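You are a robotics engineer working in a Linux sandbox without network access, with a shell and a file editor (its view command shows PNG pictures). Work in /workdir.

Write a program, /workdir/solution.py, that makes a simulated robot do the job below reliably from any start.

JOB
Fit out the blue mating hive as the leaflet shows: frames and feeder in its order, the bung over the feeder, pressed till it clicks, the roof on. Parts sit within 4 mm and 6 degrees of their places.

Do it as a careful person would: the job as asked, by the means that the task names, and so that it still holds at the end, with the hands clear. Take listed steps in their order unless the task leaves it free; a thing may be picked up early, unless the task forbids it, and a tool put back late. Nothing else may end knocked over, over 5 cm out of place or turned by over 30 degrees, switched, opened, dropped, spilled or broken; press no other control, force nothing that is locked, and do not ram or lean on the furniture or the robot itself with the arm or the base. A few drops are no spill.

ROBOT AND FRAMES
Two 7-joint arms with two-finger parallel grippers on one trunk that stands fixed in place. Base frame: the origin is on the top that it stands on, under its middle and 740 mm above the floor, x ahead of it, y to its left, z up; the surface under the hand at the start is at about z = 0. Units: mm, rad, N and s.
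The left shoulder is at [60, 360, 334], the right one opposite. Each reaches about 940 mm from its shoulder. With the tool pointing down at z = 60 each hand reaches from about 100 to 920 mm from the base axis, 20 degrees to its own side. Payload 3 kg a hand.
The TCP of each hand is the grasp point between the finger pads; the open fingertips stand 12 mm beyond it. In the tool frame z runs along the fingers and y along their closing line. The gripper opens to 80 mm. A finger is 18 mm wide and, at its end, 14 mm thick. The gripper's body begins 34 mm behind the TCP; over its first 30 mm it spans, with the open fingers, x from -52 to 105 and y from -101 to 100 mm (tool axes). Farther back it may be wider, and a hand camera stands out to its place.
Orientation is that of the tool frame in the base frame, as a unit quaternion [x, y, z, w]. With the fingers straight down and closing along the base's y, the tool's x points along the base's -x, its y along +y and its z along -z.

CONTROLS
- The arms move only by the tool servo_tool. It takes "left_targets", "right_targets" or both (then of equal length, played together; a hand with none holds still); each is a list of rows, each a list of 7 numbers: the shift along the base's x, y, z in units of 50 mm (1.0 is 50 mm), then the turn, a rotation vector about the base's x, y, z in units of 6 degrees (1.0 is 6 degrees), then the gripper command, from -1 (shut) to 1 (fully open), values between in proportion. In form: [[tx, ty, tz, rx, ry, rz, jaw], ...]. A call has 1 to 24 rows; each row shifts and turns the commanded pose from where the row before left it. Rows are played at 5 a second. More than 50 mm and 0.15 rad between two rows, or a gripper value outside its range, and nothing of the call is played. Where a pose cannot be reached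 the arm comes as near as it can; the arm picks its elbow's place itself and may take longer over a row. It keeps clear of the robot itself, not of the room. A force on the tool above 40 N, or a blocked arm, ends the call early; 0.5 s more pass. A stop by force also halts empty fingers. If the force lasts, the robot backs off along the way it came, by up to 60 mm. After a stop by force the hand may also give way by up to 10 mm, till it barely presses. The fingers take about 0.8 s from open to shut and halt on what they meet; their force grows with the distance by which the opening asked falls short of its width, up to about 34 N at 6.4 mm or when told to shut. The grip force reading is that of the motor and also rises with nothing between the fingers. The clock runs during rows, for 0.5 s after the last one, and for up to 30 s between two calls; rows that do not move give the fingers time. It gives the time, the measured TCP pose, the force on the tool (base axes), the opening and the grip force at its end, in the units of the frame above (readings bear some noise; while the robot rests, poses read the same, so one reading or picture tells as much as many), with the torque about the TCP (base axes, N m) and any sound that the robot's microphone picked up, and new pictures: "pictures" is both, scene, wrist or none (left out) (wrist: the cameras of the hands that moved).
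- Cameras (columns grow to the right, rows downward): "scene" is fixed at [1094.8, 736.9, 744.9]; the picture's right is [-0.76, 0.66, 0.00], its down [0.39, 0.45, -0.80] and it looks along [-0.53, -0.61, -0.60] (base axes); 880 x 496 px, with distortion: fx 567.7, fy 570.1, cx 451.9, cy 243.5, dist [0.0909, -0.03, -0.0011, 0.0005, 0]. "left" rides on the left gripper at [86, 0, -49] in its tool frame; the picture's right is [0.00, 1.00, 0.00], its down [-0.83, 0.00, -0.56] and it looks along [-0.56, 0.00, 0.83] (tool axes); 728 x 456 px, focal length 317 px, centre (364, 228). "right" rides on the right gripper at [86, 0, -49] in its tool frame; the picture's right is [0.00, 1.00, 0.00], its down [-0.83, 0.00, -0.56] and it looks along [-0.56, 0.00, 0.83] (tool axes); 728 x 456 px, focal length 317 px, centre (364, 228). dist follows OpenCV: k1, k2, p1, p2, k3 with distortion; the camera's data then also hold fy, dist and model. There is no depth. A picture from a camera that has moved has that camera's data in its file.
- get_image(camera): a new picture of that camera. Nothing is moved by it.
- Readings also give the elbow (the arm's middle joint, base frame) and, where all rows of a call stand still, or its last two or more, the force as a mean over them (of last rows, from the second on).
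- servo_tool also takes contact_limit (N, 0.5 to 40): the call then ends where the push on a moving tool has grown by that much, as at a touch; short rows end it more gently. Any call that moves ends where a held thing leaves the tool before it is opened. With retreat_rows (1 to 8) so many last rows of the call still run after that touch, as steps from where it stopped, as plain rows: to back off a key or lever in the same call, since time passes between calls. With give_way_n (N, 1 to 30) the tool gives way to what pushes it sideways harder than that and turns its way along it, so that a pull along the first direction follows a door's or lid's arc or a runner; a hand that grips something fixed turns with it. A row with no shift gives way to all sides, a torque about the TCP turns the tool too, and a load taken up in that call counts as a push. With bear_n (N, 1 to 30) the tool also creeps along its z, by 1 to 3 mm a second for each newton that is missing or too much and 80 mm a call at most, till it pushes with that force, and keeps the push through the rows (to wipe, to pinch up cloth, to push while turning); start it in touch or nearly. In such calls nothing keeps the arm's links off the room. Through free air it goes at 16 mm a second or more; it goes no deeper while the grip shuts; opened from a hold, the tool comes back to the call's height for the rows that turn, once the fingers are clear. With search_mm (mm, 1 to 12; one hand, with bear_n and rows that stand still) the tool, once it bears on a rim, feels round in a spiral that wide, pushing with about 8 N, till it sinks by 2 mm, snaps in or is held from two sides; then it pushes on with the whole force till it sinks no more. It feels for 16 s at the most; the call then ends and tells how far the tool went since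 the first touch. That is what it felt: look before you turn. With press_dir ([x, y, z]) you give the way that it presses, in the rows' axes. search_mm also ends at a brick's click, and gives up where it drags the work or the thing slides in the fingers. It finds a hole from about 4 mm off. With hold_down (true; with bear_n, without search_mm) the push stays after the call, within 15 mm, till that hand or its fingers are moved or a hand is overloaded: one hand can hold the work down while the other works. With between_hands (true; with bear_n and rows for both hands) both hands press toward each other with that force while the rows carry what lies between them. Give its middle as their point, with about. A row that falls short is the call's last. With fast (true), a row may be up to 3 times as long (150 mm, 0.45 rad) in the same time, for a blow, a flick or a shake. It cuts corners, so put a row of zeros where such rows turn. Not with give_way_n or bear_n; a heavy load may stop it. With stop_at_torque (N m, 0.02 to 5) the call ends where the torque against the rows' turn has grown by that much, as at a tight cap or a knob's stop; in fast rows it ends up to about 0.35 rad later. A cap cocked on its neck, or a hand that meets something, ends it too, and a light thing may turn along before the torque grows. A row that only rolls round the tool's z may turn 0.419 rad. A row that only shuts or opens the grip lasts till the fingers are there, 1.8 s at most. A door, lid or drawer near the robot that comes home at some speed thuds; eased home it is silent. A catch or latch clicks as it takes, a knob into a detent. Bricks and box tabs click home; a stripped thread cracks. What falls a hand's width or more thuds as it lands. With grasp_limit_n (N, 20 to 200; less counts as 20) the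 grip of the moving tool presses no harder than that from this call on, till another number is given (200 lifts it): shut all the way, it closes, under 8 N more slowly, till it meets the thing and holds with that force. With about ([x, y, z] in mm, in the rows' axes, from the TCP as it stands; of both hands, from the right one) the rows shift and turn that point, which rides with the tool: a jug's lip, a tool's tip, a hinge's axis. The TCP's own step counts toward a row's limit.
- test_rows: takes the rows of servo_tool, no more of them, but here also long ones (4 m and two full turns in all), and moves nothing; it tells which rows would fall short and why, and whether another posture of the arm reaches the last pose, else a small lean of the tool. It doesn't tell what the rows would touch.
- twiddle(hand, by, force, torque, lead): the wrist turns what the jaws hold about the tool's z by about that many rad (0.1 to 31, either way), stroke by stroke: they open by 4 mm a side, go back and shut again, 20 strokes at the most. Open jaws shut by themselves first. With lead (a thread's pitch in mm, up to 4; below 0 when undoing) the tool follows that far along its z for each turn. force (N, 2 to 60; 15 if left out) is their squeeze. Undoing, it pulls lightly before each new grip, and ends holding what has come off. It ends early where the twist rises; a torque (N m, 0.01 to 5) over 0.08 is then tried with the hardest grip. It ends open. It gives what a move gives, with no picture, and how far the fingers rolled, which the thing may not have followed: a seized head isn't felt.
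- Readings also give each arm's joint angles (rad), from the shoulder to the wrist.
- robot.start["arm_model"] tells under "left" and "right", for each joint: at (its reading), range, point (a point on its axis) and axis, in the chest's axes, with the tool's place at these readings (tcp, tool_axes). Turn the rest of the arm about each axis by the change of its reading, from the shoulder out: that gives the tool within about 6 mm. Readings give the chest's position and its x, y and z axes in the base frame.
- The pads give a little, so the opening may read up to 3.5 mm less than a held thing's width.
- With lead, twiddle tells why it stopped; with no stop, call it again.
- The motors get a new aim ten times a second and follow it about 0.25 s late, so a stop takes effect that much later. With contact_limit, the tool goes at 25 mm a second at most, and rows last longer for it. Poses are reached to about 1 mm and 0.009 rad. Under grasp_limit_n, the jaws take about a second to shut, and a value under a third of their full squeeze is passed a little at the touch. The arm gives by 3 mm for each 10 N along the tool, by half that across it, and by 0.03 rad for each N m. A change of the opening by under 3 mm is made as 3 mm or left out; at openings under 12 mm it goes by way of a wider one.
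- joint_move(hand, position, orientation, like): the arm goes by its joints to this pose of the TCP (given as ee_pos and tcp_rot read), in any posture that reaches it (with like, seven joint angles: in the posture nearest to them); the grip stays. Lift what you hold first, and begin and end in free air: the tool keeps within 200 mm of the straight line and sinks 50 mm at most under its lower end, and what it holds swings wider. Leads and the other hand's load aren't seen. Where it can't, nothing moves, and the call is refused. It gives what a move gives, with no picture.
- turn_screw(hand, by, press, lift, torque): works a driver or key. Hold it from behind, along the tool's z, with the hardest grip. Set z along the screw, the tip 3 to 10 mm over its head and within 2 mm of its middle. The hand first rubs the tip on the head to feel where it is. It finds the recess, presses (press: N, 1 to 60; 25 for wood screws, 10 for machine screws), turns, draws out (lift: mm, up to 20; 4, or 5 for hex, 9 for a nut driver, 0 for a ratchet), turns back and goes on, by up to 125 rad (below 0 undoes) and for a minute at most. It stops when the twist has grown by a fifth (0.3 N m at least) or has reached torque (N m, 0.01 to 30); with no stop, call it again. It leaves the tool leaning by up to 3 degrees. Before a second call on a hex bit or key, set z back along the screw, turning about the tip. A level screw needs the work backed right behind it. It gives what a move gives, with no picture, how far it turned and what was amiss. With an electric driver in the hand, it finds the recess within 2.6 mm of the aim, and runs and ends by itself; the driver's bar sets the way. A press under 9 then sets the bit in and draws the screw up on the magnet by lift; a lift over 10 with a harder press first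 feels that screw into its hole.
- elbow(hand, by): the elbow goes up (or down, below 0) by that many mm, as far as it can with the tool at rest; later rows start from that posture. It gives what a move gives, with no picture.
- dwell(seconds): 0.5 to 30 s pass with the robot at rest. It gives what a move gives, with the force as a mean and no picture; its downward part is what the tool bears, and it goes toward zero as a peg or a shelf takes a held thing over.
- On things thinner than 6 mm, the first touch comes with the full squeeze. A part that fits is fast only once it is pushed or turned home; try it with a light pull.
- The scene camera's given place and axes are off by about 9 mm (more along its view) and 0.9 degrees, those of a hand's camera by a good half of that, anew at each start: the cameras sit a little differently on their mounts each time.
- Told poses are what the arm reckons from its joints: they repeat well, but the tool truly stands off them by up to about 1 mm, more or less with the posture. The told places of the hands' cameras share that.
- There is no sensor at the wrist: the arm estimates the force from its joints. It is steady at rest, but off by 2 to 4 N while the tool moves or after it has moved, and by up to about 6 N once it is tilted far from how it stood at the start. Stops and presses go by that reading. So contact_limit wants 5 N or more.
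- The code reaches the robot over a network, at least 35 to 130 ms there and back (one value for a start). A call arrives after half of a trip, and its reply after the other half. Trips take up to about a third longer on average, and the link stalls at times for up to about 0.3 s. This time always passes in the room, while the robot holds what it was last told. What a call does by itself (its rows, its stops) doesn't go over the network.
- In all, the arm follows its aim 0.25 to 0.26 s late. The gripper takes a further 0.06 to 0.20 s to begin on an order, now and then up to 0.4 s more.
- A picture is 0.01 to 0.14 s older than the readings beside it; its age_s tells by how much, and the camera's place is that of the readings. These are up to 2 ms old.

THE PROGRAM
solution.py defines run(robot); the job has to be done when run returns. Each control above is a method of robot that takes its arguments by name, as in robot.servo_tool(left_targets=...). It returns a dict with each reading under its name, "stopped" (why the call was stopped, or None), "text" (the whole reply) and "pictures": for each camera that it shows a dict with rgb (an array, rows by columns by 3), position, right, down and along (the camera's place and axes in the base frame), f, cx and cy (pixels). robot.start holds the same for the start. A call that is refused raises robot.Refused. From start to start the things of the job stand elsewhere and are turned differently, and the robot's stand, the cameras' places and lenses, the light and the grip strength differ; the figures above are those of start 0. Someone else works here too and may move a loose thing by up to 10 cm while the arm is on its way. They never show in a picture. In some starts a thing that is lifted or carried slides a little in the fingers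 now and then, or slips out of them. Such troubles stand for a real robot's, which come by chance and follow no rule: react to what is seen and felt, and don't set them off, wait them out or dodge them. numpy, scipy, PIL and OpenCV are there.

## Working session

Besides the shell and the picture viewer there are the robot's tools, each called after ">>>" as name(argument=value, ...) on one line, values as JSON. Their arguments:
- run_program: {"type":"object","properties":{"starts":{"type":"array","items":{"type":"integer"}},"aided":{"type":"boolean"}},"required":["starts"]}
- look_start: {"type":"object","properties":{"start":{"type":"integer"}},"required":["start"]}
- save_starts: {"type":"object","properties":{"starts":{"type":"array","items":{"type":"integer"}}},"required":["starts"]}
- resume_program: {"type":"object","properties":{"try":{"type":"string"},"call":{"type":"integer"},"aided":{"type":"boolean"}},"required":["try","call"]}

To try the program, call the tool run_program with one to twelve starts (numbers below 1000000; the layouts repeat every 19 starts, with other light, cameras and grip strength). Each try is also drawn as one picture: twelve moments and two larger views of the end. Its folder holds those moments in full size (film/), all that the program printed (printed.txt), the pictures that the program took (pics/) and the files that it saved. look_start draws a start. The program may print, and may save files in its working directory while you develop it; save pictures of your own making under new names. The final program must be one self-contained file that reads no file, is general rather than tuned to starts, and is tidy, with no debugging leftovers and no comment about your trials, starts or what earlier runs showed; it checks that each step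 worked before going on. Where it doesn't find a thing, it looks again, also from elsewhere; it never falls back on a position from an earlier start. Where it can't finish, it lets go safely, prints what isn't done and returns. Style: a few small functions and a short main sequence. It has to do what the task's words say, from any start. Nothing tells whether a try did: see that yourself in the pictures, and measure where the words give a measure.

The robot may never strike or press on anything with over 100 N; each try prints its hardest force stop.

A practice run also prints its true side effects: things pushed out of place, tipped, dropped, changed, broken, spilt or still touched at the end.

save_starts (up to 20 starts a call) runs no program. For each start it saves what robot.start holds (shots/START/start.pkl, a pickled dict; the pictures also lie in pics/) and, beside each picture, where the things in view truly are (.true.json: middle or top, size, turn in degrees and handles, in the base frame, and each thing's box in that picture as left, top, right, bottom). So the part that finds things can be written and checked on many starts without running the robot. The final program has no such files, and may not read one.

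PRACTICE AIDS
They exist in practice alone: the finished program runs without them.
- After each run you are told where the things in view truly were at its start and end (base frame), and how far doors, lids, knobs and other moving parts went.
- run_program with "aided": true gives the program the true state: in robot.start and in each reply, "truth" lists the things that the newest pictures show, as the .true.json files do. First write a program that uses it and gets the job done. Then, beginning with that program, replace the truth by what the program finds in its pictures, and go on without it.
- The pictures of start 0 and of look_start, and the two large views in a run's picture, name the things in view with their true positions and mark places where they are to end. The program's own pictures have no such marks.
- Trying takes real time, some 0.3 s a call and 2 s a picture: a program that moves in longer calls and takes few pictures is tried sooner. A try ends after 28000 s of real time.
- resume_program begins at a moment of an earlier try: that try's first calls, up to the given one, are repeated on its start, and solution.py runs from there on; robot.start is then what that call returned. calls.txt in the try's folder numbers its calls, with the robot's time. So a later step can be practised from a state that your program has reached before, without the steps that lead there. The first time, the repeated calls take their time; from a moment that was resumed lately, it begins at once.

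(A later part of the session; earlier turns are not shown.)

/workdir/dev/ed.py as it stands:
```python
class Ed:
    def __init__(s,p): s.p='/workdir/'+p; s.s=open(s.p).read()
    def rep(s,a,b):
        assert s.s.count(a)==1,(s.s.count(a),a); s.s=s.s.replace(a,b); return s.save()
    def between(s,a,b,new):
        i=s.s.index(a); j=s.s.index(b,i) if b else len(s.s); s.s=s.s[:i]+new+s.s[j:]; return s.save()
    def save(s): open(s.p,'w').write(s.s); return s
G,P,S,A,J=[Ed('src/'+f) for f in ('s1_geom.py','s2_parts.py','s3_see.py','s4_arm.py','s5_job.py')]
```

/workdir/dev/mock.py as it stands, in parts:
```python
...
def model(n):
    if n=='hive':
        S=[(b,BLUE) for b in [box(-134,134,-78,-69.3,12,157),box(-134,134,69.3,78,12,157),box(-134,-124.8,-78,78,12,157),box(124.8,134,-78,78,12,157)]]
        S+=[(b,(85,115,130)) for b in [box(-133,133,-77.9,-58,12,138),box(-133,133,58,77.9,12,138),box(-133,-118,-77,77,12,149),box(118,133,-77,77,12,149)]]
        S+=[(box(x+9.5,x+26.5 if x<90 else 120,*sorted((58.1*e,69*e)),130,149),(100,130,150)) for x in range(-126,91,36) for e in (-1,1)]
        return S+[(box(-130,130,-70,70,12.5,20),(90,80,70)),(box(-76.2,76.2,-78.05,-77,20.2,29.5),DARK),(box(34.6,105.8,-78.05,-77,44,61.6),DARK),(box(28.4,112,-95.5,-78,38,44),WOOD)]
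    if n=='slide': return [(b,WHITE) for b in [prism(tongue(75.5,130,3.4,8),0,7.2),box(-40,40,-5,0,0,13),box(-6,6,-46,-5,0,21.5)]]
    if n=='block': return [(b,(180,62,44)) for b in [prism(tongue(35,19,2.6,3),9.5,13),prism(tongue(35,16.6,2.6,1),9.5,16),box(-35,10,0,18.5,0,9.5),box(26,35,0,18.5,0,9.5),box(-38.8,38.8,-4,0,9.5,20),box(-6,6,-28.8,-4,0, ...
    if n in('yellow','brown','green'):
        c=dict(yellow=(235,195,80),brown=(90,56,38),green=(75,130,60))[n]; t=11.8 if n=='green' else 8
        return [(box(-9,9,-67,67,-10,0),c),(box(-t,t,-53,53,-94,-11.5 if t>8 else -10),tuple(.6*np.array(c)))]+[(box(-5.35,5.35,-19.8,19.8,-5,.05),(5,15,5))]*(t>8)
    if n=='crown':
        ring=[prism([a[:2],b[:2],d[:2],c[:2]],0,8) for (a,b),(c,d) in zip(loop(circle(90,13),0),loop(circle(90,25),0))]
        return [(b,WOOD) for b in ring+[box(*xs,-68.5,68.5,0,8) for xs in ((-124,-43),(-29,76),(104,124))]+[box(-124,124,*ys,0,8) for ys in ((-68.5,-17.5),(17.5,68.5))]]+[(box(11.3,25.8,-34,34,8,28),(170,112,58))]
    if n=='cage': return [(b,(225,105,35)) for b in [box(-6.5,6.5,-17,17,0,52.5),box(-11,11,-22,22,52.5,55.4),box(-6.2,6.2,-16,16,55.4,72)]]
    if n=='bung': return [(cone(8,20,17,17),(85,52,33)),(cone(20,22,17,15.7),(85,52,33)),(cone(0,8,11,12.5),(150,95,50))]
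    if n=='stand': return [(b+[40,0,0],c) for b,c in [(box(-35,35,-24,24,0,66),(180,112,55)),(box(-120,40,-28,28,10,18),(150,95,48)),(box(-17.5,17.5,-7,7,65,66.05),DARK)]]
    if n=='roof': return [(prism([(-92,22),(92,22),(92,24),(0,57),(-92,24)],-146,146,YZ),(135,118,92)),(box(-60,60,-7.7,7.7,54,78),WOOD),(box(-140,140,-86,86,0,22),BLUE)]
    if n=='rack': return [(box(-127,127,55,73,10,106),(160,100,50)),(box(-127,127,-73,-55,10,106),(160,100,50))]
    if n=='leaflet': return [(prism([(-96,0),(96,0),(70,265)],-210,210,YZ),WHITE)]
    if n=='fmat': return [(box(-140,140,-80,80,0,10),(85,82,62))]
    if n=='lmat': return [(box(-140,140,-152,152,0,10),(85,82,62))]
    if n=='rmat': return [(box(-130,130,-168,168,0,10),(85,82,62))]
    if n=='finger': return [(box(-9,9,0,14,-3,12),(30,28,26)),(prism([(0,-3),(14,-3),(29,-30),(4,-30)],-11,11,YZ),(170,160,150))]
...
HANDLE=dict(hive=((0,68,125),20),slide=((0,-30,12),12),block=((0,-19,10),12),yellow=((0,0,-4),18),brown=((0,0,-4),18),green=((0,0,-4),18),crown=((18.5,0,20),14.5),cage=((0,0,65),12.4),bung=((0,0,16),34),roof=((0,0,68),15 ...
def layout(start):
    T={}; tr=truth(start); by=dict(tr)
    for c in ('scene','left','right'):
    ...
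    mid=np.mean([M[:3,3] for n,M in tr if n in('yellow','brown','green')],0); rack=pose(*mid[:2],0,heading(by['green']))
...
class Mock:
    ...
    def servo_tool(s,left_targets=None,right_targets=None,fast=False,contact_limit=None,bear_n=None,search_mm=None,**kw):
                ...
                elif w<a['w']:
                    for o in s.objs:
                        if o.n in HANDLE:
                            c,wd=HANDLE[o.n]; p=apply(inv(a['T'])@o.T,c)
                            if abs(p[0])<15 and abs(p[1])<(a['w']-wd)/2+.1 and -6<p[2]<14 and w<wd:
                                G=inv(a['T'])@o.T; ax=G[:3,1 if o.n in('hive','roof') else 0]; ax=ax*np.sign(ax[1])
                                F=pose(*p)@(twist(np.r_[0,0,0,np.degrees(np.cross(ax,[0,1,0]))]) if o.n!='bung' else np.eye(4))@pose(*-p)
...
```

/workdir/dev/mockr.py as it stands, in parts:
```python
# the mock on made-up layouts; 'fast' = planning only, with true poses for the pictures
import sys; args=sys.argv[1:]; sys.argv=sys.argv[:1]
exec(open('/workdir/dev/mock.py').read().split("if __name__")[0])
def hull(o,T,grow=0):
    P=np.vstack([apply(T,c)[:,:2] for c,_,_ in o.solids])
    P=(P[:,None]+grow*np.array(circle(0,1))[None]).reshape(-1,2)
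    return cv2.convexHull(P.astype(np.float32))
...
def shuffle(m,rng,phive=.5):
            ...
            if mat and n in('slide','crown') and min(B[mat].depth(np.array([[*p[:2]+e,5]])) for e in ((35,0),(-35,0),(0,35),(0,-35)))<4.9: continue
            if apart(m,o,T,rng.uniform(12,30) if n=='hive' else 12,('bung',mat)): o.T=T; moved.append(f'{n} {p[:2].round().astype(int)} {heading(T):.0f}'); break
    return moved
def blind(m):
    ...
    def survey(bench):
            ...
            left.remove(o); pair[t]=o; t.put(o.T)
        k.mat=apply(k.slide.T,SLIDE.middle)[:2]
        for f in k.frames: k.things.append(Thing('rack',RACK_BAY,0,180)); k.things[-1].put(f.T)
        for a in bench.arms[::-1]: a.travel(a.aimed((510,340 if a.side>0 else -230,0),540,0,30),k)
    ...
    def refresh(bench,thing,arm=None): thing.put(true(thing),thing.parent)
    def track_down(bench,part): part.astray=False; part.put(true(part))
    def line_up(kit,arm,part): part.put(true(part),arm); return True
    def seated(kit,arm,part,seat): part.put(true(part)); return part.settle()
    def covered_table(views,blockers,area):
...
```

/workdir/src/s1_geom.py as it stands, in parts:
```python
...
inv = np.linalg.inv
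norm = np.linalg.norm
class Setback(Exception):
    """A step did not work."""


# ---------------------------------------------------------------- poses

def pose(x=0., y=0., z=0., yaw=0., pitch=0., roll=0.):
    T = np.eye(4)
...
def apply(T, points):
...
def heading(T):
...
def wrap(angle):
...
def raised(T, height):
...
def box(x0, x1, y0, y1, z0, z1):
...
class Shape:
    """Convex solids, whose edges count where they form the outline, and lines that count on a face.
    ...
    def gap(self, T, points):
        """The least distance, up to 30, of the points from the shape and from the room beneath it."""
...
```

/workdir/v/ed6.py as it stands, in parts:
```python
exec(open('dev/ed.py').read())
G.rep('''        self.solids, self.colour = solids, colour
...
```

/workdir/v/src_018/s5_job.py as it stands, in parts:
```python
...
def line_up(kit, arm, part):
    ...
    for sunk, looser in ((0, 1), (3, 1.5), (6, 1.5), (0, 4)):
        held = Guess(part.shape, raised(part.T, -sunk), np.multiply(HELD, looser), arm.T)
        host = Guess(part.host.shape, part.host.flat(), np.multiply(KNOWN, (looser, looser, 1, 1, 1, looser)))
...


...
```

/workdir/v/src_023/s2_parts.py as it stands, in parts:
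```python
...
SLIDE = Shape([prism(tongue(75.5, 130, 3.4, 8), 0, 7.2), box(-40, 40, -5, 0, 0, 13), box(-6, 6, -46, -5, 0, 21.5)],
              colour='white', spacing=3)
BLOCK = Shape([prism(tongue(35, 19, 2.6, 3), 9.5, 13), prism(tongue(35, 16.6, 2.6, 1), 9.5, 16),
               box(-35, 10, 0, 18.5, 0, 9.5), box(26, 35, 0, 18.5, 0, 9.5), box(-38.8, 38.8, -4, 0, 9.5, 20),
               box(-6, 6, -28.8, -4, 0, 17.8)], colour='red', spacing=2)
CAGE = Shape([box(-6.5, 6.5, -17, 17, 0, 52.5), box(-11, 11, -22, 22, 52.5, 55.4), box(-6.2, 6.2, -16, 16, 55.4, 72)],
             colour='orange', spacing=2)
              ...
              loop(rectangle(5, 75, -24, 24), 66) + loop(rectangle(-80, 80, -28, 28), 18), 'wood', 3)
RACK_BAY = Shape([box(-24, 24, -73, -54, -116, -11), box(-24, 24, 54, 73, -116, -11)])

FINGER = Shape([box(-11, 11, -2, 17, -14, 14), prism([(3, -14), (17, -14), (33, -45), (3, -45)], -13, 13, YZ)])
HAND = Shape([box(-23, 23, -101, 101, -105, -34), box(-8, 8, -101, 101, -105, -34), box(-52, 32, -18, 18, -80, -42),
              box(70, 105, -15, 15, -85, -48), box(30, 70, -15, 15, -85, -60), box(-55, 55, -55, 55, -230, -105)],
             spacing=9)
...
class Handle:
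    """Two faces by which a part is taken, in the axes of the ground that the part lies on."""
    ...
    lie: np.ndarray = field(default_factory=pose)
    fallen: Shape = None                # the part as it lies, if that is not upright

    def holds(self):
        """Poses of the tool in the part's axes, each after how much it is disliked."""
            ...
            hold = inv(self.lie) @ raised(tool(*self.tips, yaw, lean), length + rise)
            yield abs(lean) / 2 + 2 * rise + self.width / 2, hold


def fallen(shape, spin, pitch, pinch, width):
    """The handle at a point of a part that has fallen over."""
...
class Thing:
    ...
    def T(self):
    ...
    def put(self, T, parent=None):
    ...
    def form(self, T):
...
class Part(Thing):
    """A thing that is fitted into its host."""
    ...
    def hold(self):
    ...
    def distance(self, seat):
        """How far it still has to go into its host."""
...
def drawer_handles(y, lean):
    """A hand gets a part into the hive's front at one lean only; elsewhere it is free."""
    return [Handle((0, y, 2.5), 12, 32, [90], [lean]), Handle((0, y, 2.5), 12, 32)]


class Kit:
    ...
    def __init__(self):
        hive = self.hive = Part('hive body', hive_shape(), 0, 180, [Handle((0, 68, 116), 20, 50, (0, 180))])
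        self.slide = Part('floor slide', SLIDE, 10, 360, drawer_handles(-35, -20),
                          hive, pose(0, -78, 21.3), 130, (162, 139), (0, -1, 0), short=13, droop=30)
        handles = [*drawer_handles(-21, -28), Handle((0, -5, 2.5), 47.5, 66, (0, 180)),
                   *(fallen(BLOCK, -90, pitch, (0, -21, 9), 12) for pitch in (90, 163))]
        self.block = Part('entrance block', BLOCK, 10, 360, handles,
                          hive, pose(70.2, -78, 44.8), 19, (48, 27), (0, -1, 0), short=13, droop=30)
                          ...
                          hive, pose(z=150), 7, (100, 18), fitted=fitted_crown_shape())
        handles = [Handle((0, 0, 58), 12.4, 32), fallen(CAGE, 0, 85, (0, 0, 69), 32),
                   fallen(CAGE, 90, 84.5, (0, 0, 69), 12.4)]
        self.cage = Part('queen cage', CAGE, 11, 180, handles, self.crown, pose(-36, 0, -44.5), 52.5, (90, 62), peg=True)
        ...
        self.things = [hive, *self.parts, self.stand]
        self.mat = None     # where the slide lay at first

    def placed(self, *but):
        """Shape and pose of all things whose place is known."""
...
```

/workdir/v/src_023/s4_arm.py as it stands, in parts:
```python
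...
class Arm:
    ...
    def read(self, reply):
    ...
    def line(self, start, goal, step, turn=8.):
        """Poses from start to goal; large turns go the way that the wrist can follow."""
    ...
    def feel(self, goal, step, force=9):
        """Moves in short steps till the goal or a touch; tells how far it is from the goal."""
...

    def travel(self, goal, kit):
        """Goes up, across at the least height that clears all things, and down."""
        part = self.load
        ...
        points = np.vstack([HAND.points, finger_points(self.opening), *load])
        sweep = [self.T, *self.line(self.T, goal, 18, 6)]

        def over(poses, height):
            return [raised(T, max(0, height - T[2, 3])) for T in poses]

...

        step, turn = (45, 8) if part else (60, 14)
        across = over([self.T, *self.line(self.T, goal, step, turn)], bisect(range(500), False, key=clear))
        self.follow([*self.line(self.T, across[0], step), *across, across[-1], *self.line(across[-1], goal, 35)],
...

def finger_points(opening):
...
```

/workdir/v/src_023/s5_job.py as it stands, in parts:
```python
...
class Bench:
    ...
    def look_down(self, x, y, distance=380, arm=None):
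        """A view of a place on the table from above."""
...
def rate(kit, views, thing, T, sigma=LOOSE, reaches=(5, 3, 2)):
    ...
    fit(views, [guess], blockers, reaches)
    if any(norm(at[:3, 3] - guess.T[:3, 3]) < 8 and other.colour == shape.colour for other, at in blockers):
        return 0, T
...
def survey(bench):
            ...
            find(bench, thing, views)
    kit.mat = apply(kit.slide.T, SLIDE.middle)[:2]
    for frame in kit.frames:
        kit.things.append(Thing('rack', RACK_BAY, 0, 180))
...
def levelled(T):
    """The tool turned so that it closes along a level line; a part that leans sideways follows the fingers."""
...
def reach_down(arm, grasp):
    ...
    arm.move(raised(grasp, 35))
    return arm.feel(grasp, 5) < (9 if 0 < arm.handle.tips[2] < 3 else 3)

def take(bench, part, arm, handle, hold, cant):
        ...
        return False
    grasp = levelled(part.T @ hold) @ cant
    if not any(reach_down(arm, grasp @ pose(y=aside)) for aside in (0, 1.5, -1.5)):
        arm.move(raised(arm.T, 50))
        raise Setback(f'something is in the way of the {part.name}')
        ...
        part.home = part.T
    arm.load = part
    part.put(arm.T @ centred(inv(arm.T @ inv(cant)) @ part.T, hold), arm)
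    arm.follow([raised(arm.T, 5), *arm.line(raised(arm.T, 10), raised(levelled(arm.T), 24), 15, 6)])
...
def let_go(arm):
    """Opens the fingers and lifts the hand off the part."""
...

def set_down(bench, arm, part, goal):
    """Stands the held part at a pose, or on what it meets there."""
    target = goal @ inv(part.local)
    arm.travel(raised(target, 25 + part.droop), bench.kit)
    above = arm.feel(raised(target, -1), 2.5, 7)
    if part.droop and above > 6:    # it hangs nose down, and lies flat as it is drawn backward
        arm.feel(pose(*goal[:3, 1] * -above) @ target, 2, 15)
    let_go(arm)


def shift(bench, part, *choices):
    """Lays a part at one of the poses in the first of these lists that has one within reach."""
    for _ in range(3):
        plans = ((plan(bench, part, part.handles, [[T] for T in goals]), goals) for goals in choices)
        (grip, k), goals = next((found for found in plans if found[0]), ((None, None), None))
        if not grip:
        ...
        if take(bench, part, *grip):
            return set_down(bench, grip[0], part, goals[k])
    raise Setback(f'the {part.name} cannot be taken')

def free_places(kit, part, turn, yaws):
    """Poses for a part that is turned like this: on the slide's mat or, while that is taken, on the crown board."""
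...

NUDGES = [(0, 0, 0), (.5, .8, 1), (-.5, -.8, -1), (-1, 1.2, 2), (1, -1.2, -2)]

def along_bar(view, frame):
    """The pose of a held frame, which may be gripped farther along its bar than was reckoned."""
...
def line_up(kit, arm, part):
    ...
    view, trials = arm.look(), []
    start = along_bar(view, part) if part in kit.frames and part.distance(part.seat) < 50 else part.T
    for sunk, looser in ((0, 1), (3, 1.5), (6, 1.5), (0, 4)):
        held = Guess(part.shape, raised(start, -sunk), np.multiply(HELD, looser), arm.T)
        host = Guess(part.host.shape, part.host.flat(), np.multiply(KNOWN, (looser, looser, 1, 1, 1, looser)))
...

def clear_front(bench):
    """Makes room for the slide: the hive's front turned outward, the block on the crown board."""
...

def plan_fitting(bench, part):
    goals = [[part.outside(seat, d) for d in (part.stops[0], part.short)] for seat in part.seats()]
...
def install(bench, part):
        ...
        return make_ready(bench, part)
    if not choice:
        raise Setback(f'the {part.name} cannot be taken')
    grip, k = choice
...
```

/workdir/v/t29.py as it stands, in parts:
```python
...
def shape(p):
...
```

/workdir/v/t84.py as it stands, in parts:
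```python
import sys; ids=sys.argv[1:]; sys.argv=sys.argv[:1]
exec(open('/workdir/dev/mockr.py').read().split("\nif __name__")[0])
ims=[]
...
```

View /workdir/v/a.png

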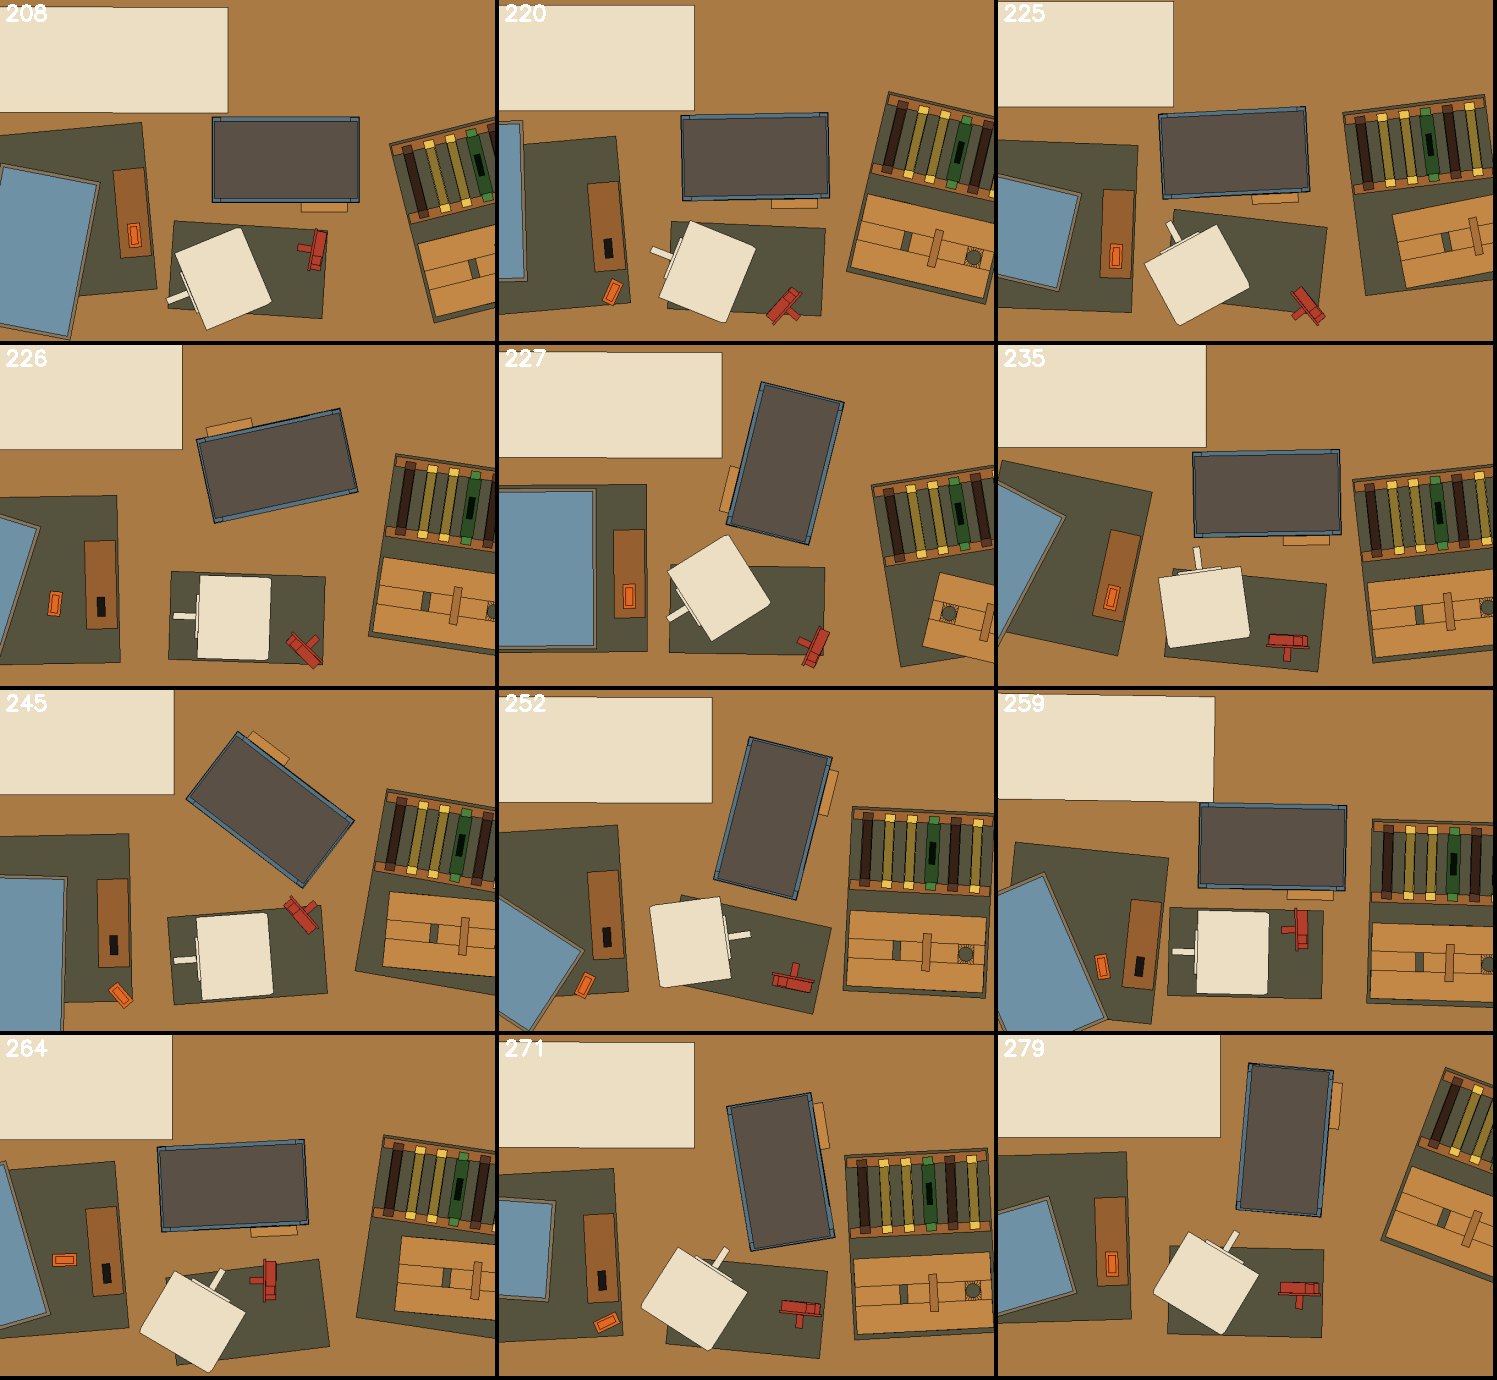

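```bash
cd /workdir; python3 - <<'E'
exec(open('dev/ed.py').read())
# --- frames: no second guess along the bar, wider nudges instead
J.between("NUDGES = ","def line_up(",'''NUDGES = [(0, 0, 0), *(sign * np.array(nudge) for nudge in ((.5, .8, 1), (0, 2.5, 2), (-1, 1.2, .5), (0, 5, 0))
                       for sign in (1, -1))]


''')
J.rep("""    start = along_bar(view, part) if part in kit.frames and part.distance(part.seat) < 50 else part.T
""","")
J.rep("raised(start, -sunk)","raised(part.T, -sunk)")
J.rep("guess.T[:3, 3]) < 8 and other.colour","guess.T[:3, 3]) < 20 and other.colour")
# --- grips
G.rep('''    """A step did not work."""
''','''    """A step did not work."""


class NoRoom(Setback):
    """The hands have no way to take a part or to put it down."""
''')
P.rep('''    fallen: Shape = None                # the part as it lies, if that is not upright
''','''    fallen: Shape = None                # the part as it lies, if that is not upright
    misses: int = 0                     # how often the fingers failed to get it
''')
P.rep("yield abs(lean) / 2 + 2 * rise + self.width / 2, hold","yield abs(lean) / 2 + 2 * rise + self.width / 2 + 25 * self.misses, hold")
P.rep("return [Handle((0, y, 2.5), 12, 32, [90], [lean]), Handle((0, y, 2.5), 12, 32)]",
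      "return [Handle((0, y, 2.5), 12, 32, [90], [lean]), Handle((0, y, 2.5), 12, 32, leans=(0, 15, -15, 28, -28))]")
P.rep("[Handle((0, 68, 116), 20, 50, (0, 180))])","[Handle((0, 68, 116), 20, 50, (0, 180), [0])])")
P.rep("""        self.slide = Part('floor slide', SLIDE, 10, 360, drawer_handles(-35, -20),
""","""        self.slide = Part('floor slide', SLIDE, 10, 360, [*drawer_handles(-35, -20), drawer_handles(-18, 0)[1]],
""")
P.rep("""Handle((0, -5, 2.5), 47.5, 66, (0, 180)),
                   *(fallen""","""Handle((0, -5, 2.5), 47.5, 66, (0, 180)),
                   Handle((-22, 7.3, 2.5), 22.8, 40, (0, 180), (0, 15, -15, 28, -28)),
                   *(fallen""")
P.rep("""fallen(CAGE, 0, 85, (0, 0, 69), 32),
""","""fallen(CAGE, 0, 85, (0, 0, 69), 32), fallen(CAGE, 0, 85, (0, 0, 54), 44),
""")
A.rep('''    def travel(self, goal, kit):
        """Goes up, across at the least height that clears all things, and down."""''','''    def travel(self, goal, kit, *via):
        """Goes up, across at the least height that clears all things, and down."""''')
A.rep("""        sweep = [self.T, *self.line(self.T, goal, 18, 6)]

""","""
        def route(step, turn):
            return [self.T, *(T for leg in pairwise([self.T, *via, goal]) for T in self.line(*leg, step, turn))]

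""")
A.rep("""        step, turn = (45, 8) if part else (60, 14)
        across = over([self.T, *self.line(self.T, goal, step, turn)], bisect""","""        sweep, (step, turn) = route(18, 6), (45, 8) if part else (60, 14)
        across = over(route(step, turn), bisect""")
J.rep("(9 if 0 < arm.handle.tips[2] < 3 else 3)","(11 if 0 < arm.handle.tips[2] < 3 else 3)")
J.rep("""    grasp = levelled(part.T @ hold) @ cant
    if not any(""","""    grasp = levelled(part.T @ hold) @ cant
    handle.misses += 1
    if not any(""")
J.rep("""    arm.load = part
    part.put(arm.T @ centred""","""    arm.load, handle.misses = part, 0
    part.put(arm.T @ centred""")
J.between("def set_down(","def shift(",'''def set_down(bench, arm, part, goal):
    """Stands the held part at a pose, or on what it meets there. The hive is turned far out, clear of the leaflet."""
    via = [pose(470 - T[0, 3]) @ T @ inv(part.local) for T in (part.T, goal) if part is bench.kit.hive]
    for aside in (0, 5, -5):    # a frame may land on a rail of its rack
        target = goal @ pose(y=aside) @ inv(part.local)
        arm.travel(raised(target, 25 + part.droop - min(0, part.shape.corners[:, 2].min())), bench.kit, *via)
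        above = arm.feel(raised(target, -1), 2.5, 7)
        if above < 60:
            break
    if part.droop and above > 6:    # it hangs nose down, and lies flat as it is drawn backward
        arm.feel(pose(*goal[:3, 1] * -above) @ target, 2, 15)
    let_go(arm)


''')
J.rep("""            return set_down(bench, grip[0], part, goals[k])
    raise Setback(""","""            return set_down(bench, grip[0], part, goals[k])
    raise NoRoom(""")
J.rep("""    if not choice:
        raise Setback(""","""    if not choice:
        raise NoRoom(""")
J.rep("""    kit.mat = apply(kit.slide.T, SLIDE.middle)[:2]
""","""    x, y, _ = apply(kit.slide.T, SLIDE.middle)
    kit.mat = np.array([np.clip(x, 595, 615), y])
""")
P.rep("# where the slide lay at first","# about where the slide lay at first")
J.between("def clear_front(","def plan_fitting(",'''def lay_block_aside(bench):
    block, crown = bench.kit.block, bench.kit.crown
    if crown.shape.gap(crown.T, block.T[None, :3, 3]) > 10:
        refresh(bench, crown)
        shift(bench, block, free_places(bench.kit, block, block.form(block.T)[1], [90]))


def front_room(kit, T):
    """How much room the slide and the hand that fits the block have before the hive at this pose."""
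    block = kit.block
    needed = np.vstack([LANE, apply(block.seat @ pose(y=-block.short) @ block.hold(), HAND.points)])
    return kit.room(apply(T, needed), kit.hive, block, kit.slide)


def turn_hive(bench):
    """Stands the hive on the freest bare place near by, its front outward; a slide that lies too near goes first."""
    kit = bench.kit
    hive, slide, y = kit.hive, kit.slide, kit.hive.T[1, 3]
    at_slide = np.vstack([SLIDE.points, apply(next(slide.handles[1].holds())[1], HAND.points)])
    if apply(slide.T, at_slide)[:, 0].min() < 490:
        with suppress(NoRoom):
            shift(bench, slide, free_places(kit, slide, pose(), (45, 90)))
    views = [bench.look_down(450, y + side, 450) for side in (-150, 120)]
    covered = covered_table(views, kit.placed(), ((270, 540), (y - 290, y + 290)))
    hands = np.vstack([apply(slide.T, at_slide), *(apply(f.T @ f.hold(), finger_points(80)) for f in kit.frames)])

    def free(T):
        room = min(front_room(kit, T) + 8, 3 * hive.shape.gap(T, covered), hive.shape.gap(T, hands),
                   kit.room(apply(T, hive.shape.corners), hive))
        return room - norm(T[:2, 3] - (400, y)) / 100

    places = (pose(x, y + dy, 0, 90) for x in range(360, 421, 5) for dy in range(-120, 121, 4))
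    shift(bench, hive, [max(places, key=free)])
    refresh(bench, hive)


def clear_front(bench):
    """Makes room for the slide: the block on the crown board, the hive's front turned outward."""
    kit = bench.kit
    with suppress(NoRoom):
        lay_block_aside(bench)
    if abs(wrap(heading(kit.hive.T) - 90)) > 20 or front_room(kit, kit.hive.T) < -4:
        turn_hive(bench)
    if BLOCK.gap(kit.block.T, apply(kit.hive.T, LANE)) < 5:
        lay_block_aside(bench)


''')
G.rep("""RACK_BAY = Shape([box(-24, 24, -73, -54, -116, -11), box(-24, 24, 54, 73, -116, -11)])
""","""RACK_BAY = Shape([box(-24, 24, -73, -54, -116, -11), box(-24, 24, 54, 73, -116, -11)])
LANE = np.mgrid[-85:86:10, -290:-100:10, 15:16].reshape(3, -1).T    # the slide's way to the hive
""")
# --- mock: all grips, true rack length, margins as in the real layouts
s=open('dev/mock.py').read()
s=s.replace("box(-127,127,55,73,10,106)","box(-123,123,55,73,10,106)").replace("box(-127,127,-73,-55,10,106)","box(-123,123,-73,-55,10,106)")
s=s.replace("""                    for o in s.objs:
                        if o.n in HANDLE:
                            c,wd=HANDLE[o.n]; p=apply(inv(a['T'])@o.T,c)
                            if abs(p[0])<15""","""                    for o,(c,wd,k) in [(o,g) for o in s.objs if o.n in HANDLE for g in [(*HANDLE[o.n],int(o.n in('hive','roof'))),*MORE.get(o.n,())]]:
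                        if o.n=='bung' or abs(o.T[:3,k]@a['T'][:3,1])>.8:
                            p=apply(inv(a['T'])@o.T,c)
                            if abs(p[0])<15""").replace("ax=G[:3,1 if o.n in('hive','roof') else 0]","ax=G[:3,k]")
s=s.replace("def layout(start):","MORE=dict(block=[((0,-5,10),47.5,1),((-22,7.3,10),22.8,1)],slide=[((0,-16,12),12,0)])\ndef layout(start):")
open('dev/mock.py','w').write(s)
s=open('dev/mockr.py').read()
s=s.replace("""    P=np.vstack([apply(T,c)[:,:2] for c,_,_ in o.solids])
""","""    P=np.vstack([c for c,_,_ in o.solids]); a,b=P.min(0),P.max(0)
    P=apply(T,P if WILD else box(a[0],b[0],a[1],b[1],0,1).reshape(-1,3))[:,:2]
""").replace("def hull(","WILD='wild' in args\ndef hull(").replace("rng.uniform(12,30) if n=='hive' else 12,","rng.uniform(12,30) if n=='hive' else 12 if WILD or n!='slide' and n!='block' else 20,")
s=s.replace("        k.mat=apply(k.slide.T,SLIDE.middle)[:2]\n","        x,y,_=apply(k.slide.T,SLIDE.middle); k.mat=np.array([np.clip(x,595,615),y])\n")
s=s.replace("import sys; args=sys.argv[1:];","import sys; args=sys.argv[1:] or globals().get('args',[]);")
open('dev/mockr.py','w').write(s)
E
cat > dev/mr.sh <<'E'
#!/bin/bash
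# summary of mock runs
grep -h -e '== layout' -e END -e Stopped -e Traceback -e Error "$@" | sed "s/'!!load hits crown hive',\? \?//" | awk '/== layout/{l=$0; s=""} /Stopped/{s=substr($0,1,60)} /Traceback|Error/{print} /END/{n++; if (s || $0 !~ /warn \[\]/) {print l; print "      " s " " substr($0,index($0,"seated"))}} END{print n " layouts"}' | cut -c1-200
E
chmod +x dev/mr.sh; export OMP_NUM_THREADS=1; (timeout 570 python3 dev/mockr.py fast wild upto=2 208 220 225 226 227 235 245 252 259 264 269 271 272 279 203 212 > v/r4.txt 2>&1 &); timeout 570 python3 dev/mockr.py fast upto=2 300-329 > v/r5.txt 2>&1; dev/mr.sh v/r4.txt; dev/mr.sh v/r5.txt
```

```text
Traceback (most recent call last):
NameError: name 'LANE' is not defined
 layouts
Traceback (most recent call last):
NameError: name 'LANE' is not defined
 layoutsTraceback (most recent call last):
  File "<stdin>", line 133, in <module>
  File "<string>", line 4, in rep
AssertionError: (0, 'RACK_BAY = Shape([box(-24, 24, -73, -54, -116, -11), box(-24, 24, 54, 73, -116, -11)])\n')
```

```bash
cd /workdir && wc -l src/*.py && cat src/s2_parts.py
```

```text
  191 src/s1_geom.py
  224 src/s2_parts.py
  231 src/s3_see.py
  139 src/s4_arm.py
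  625 src/s5_job.py
 1410 total


def hive_shape():
    walls = [box(-134, 134, -78, -69.3, 12, 157), box(-134, 134, 69.3, 78, 12, 157),
             box(-134, -124.8, -78, 78, 12, 157), box(124.8, 134, -78, 78, 12, 157)]
    lining = [box(-134, 134, -78, -58, 12, 138), box(-134, 134, 58, 78, 12, 138), box(-134, 134, -78, 78, 12, 20),
              box(-134, -118, -78, 78, 12, 150), box(118, 134, -78, 78, 12, 150)]
    rim = loop(rectangle(-134, 134, -78, 78), 157) + loop(rectangle(-124.8, 124.8, -69.3, 69.3), 157)
    notches = [((x + side, 58 * end, 149.5), (x + side, 67.5 * end, 149.5))
               for x, side, end in product(range(-90, 91, 36), (-9.5, 9.5), (-1, 1))]
    landing = rectangle(28.4, 112, -95.5, -78)
    front = (loop(rectangle(-76.2, 76.2, 20.2, 29.5), -78, XZ) + loop(rectangle(34.6, 105.8, 44, 61.6), -78, XZ)[1:]
             + loop(landing, 38) + loop(landing, 44))
    return Shape(walls + [prism(landing, 38, 44)], rim + notches + front, 'blue', 4, lining)


def frame_shape(colour):
    """The top bar's short ends alone tell where it is lengthwise, so they count three times."""
    bar, trough = rectangle(-9, 9, -67, 67), rectangle(-11.8, 11.8, -53, 53)
    solids, sides, ends = [prism(bar, -10, 0)], loop(bar, 0)[1::2], 2 * (loop(bar, 0) + loop(bar, -10))[::2]
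    if colour != 'green':
        return Shape(solids, sides, colour, 3, rims=ends, bulk=[box(-8, 8, -53, 53, -94, -10)])
    return Shape(solids, sides + loop(rectangle(-5.35, 5.35, -19.8, 19.8), 0), colour, 3, [prism(trough, -30, -11.5)],
                 ends + loop(trough, -11.5), [prism(trough, -94, -30)])


def crown_shape():
    lines = (loop(rectangle(-43, -29, -17.5, 17.5), 8) + loop(circle(90, 13), 8)
             + loop(rectangle(11.3, 25.8, -34, 34), 28) + loop(rectangle(-124, 124, -68.5, 68.5), 8))
    return Shape([box(-124, 124, -68.5, 68.5, 0, 8), box(11.3, 25.8, -34, 34, 8, 28)], lines, 'wood')


def fitted_crown_shape():
    """In the hive the board's outer edges cannot be told from the hive's, so its two openings stand for it."""
    slot, hole = rectangle(-43, -29, -17.5, 17.5), circle(90, 13)
    ring = [prism([a[:2], b[:2], d[:2], c[:2]], 0, 8) for (a, b), (c, d) in zip(loop(hole, 0), loop(circle(90, 25), 0))]
    bars = [box(*xs, -68.5, 68.5, 0, 8) for xs in ((-124, -43), (-29, 76), (104, 124))]
    rails = [box(-124, 124, *ys, 0, 8) for ys in ((-68.5, -17.5), (17.5, 68.5))]
    return Shape([], colour='wood', spacing=1.5, cores=[*ring, *bars, *rails, box(11.3, 25.8, -34, 34, 8, 28)],
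                 rims=[edge for outline in (slot, hole) for z in (0, 8) for edge in loop(outline, z)])


def roof_shape():
    gable = [(-92, 22), (92, 22), (92, 24), (0, 57), (-92, 24)]
    lines = (loop(rectangle(-60, 60, -7.7, 7.7), 78) + [((-146, 0, 57), (146, 0, 57))]
             + loop(gable, -146, YZ)[2:4] + loop(gable, 146, YZ)[2:4] + loop(rectangle(-146, 146, -92, 92), 24)[::2])
    return Shape([prism(gable, -146, 146, YZ), box(-60, 60, -7.7, 7.7, 54, 78), box(-140, 140, -86, 86, 0, 22)],
                 lines, 'metal')


SLIDE = Shape([prism(tongue(75.5, 130, 3.4, 8), 0, 7.2), box(-40, 40, -5, 0, 0, 13), box(-6, 6, -46, -5, 0, 21.5)],
              colour='white', spacing=3)
BLOCK = Shape([prism(tongue(35, 19, 2.6, 3), 9.5, 13), prism(tongue(35, 16.6, 2.6, 1), 9.5, 16),
               box(-35, 10, 0, 18.5, 0, 9.5), box(26, 35, 0, 18.5, 0, 9.5), box(-38.8, 38.8, -4, 0, 9.5, 20),
               box(-6, 6, -28.8, -4, 0, 17.8)], colour='red', spacing=2)
CAGE = Shape([box(-6.5, 6.5, -17, 17, 0, 52.5), box(-11, 11, -22, 22, 52.5, 55.4), box(-6.2, 6.2, -16, 16, 55.4, 72)],
             colour='orange', spacing=2)
BUNG = Shape([cone(0, 8, 11, 12.5), cone(8, 20, 17, 17), cone(20, 22, 17, 15.7)], loop(circle(0, 11), 0), 'brown', 2)
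STAND = Shape([box(5, 75, -24, 24, 18, 66), box(-80, 80, -28, 28, 10, 18)],
              loop(rectangle(5, 75, -24, 24), 66) + loop(rectangle(-80, 80, -28, 28), 18), 'wood', 3)
RACK_BAY = Shape([box(-24, 24, -73, -54, -116, -11), box(-24, 24, 54, 73, -116, -11)])

FINGER = Shape([box(-11, 11, -2, 17, -14, 14), prism([(3, -14), (17, -14), (33, -45), (3, -45)], -13, 13, YZ)])
HAND = Shape([box(-23, 23, -101, 101, -105, -34), box(-8, 8, -101, 101, -105, -34), box(-52, 32, -18, 18, -80, -42),
              box(70, 105, -15, 15, -85, -48), box(30, 70, -15, 15, -85, -60), box(-55, 55, -55, 55, -230, -105)],
             spacing=9)
WRIST = Shape([prism(circle(88, 55), -110, 110, XZ)], spacing=30)
FINGERTIP = Shape([box(-9, 9, 0, 14, -3, 12), box(-12, 12, 0, 29, -34, -22)], spacing=6)


# ---------------------------------------------------------------- things

@dataclass(eq=False)
class Handle:
    """Two faces by which a part is taken, in the axes of the ground that the part lies on."""
    tips: tuple                         # where the fingertips go
    width: float
    opening: float                      # of the fingers on their way to it
    yaws: tuple = (90, -90)
    leans: tuple = (0, 15, -15, 28)
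    rises: tuple = (0,)                 # how much higher it may be gripped where room is short
    cants: tuple = (0,)                 # sideways tilts of the hand that the part follows when it is gripped
    lie: np.ndarray = field(default_factory=pose)
    fallen: Shape = None                # the part as it lies, if that is not upright
    misses: int = 0                     # how often the fingers failed to get it

    def holds(self):
        """Poses of the tool in the part's axes, each after how much it is disliked."""
        for yaw, lean, rise in product(self.yaws, self.leans, self.rises):
            length = 12 * np.cos(np.radians(lean)) + 9 * abs(np.sin(np.radians(lean)))
            hold = inv(self.lie) @ raised(tool(*self.tips, yaw, lean), length + rise)
            yield abs(lean) / 2 + 2 * rise + self.width / 2 + 25 * self.misses, hold


def fallen(shape, spin, pitch, pinch, width):
    """The handle at a point of a part that has fallen over."""
    lie = shape.lying(pose(pitch=pitch) @ pose(yaw=spin))
    x, _, z = apply(lie, pinch)
    solids, lines = [[apply(lie, piece) for piece in pieces] for pieces in (shape.solids, shape.lines)]
    low = max(2.5, z - 12)
    return Handle((x, 0, low), width, width + 20, (0, 180), (62, 48, 35, 0, -28, -45), (0, max(3, z - 5 - low)),
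                  lie=lie, fallen=Shape(solids, lines, shape.colour, 2))


@dataclass(eq=False)
class Thing:
    """Something on the table. Its pose T follows its parent, which is an arm, another thing or none."""
    name: str
    shape: Shape
    floor: float            # the height of its origin when it stands on its mat
    turn: int               # the turn after which it looks the same
    handles: tuple = ()     # it is fitted by the first
    local = None
    parent = None

    @property
    def T(self):
        return self.local if self.parent is None else self.parent.T @ self.local

    def put(self, T, parent=None):
        self.parent, self.local = parent, T if parent is None else inv(parent.T) @ T

    def forms(self):
        """The ways in which it can lie, upright first: the shape that it has then, and its pose in that shape."""
        return {self.shape: np.eye(4), **{handle.fallen: handle.lie for handle in self.handles if handle.fallen}}.items()

    def form(self, T):
        return min(self.forms(), key=lambda form: tilt(T @ inv(form[1])))

    def upright(self):
        return self.form(self.T)[0] is self.shape

    def flat(self):
        return pose(*self.T[:2, 3], self.floor, heading(self.T))


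@dataclass(eq=False)
class Part(Thing):
    """A thing that is fitted into its host."""
    host: Thing = None
    seat: np.ndarray = None
    depth: float = 0        # how far it goes into the host
    stops: tuple = ()       # two distances from the seat at which it is lined up
    way: tuple = (0, 0, 1)  # the way out of the host
    short: float = 0        # the last of its way, which the fingertips push
    droop: float = 0        # how far it may swing down about its handle
    peg: bool = False       # it goes into a hole that can be felt for
    fitted: Shape = None    # what is seen of it in its seat, if that is not its shape
    home: np.ndarray = None
    astray: bool = False    # it has to be looked for

    def hold(self):
        return next(self.handles[0].holds())[1]

    def seats(self):
        return [self.seat @ pose(yaw=yaw) for yaw in range(0, 360, max(self.turn, 60)) if self.host]

    def outside(self, seat, distance):
        """Its pose at a distance before a seat."""
        return self.host.T @ pose(*np.multiply(self.way, distance)) @ seat

    def distance(self, seat):
        """How far it still has to go into its host."""
        return (apply(inv(self.host.T), self.T[:3, 3]) - seat[:3, 3]) @ self.way

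    def settle(self, leeway=3):
        """Tells whether it is in its seat; if so, it goes with its host from now on."""
        for seat in self.seats():
            goal = self.outside(seat, 0)
            if abs(self.distance(seat)) < 2.5 and close(self.T, goal, leeway, 5):
                self.put(goal, self.host)
                self.floor, self.shape = goal[2, 3], self.fitted or self.shape
                return True
        return False


def frame(hive, x, colour):
    name, grip = ('feeder', 10) if colour == 'green' else (f'{colour} frame', 13.5)
    bar = Handle((0, 0, -grip), 18, 23.5, rises=(0, grip - 8), cants=(0, 5, -5, 9, -9, 12, -12))
    return Part(name, frame_shape(colour), 116, 180, [bar], hive, pose(x, 0, 150), 8, (125, 24))


def drawer_handles(y, lean):
    """A hand gets a part into the hive's front at one lean only; elsewhere it is free."""
    return [Handle((0, y, 2.5), 12, 32, [90], [lean]), Handle((0, y, 2.5), 12, 32, leans=(0, 15, -15, 28, -28))]


class Kit:
    """The hive and its parts, as the leaflet shows them."""

    def __init__(self):
        hive = self.hive = Part('hive body', hive_shape(), 0, 180, [Handle((0, 68, 116), 20, 50, (0, 180), [0])])
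        self.slide = Part('floor slide', SLIDE, 10, 360, [*drawer_handles(-35, -20), drawer_handles(-18, 0)[1]],
                          hive, pose(0, -78, 21.3), 130, (162, 139), (0, -1, 0), short=13, droop=30)
        handles = [*drawer_handles(-21, -28), Handle((0, -5, 2.5), 47.5, 66, (0, 180)),
                   Handle((-22, 7.3, 2.5), 22.8, 40, (0, 180), (0, 15, -15, 28, -28)),
                   *(fallen(BLOCK, -90, pitch, (0, -21, 9), 12) for pitch in (90, 163))]
        self.block = Part('entrance block', BLOCK, 10, 360, handles,
                          hive, pose(70.2, -78, 44.8), 19, (48, 27), (0, -1, 0), short=13, droop=30)
        self.frames = [frame(hive, 36 * k - 90, colour)
                       for k, colour in enumerate(('yellow', 'brown', 'brown', 'yellow', 'yellow', 'green'))]
        self.crown = Part('crown board', crown_shape(), 10, 360, [Handle((18.5, 0, 11), 14.5, 36)],
                          hive, pose(z=150), 7, (100, 18), fitted=fitted_crown_shape())
        handles = [Handle((0, 0, 58), 12.4, 32), fallen(CAGE, 0, 85, (0, 0, 69), 32), fallen(CAGE, 0, 85, (0, 0, 54), 44),
                   fallen(CAGE, 90, 84.5, (0, 0, 69), 12.4)]
        self.cage = Part('queen cage', CAGE, 11, 180, handles, self.crown, pose(-36, 0, -44.5), 52.5, (90, 62), peg=True)
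        tipped, rolling, upturned = (fallen(BUNG, 0, pitch, (0, 0, 15), 34) for pitch in (53, 90, 180))
        by_its_ends = replace(rolling, tips=(0, 0, 5), width=22, opening=36, yaws=(90, -90), leans=(0, 20, -20))
        handles = [Handle((0, 0, 10.5), 34, 52, range(0, 360, 30), rises=(0, 2)), tipped, rolling, upturned, by_its_ends]
        self.bung = Part('bung', BUNG, 21, 1, handles, self.crown, pose(90), 8, (50, 20), peg=True)
        self.roof = Part('roof', roof_shape(), 11, 180, [Handle((0, 0, 60), 15.5, 36, (0, 180))],
                         hive, pose(z=147), 12, (60, 25))
        self.parts = [self.slide, self.block, *self.frames, self.crown, self.cage, self.bung, self.roof]
        self.stand = Thing('stand', STAND, 0, 360)
        self.things = [hive, *self.parts, self.stand]
        self.mat = None     # about where the slide lay at first

    def placed(self, *but):
        """Shape and pose of all things whose place is known."""
        return [(t.shape, t.T) for t in self.things if t.local is not None and t not in but]

    def room(self, points, *but):
        """How far the points keep from all things."""
        return min([30] + [shape.gap(T, points) for shape, T in self.placed(*but)])
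```

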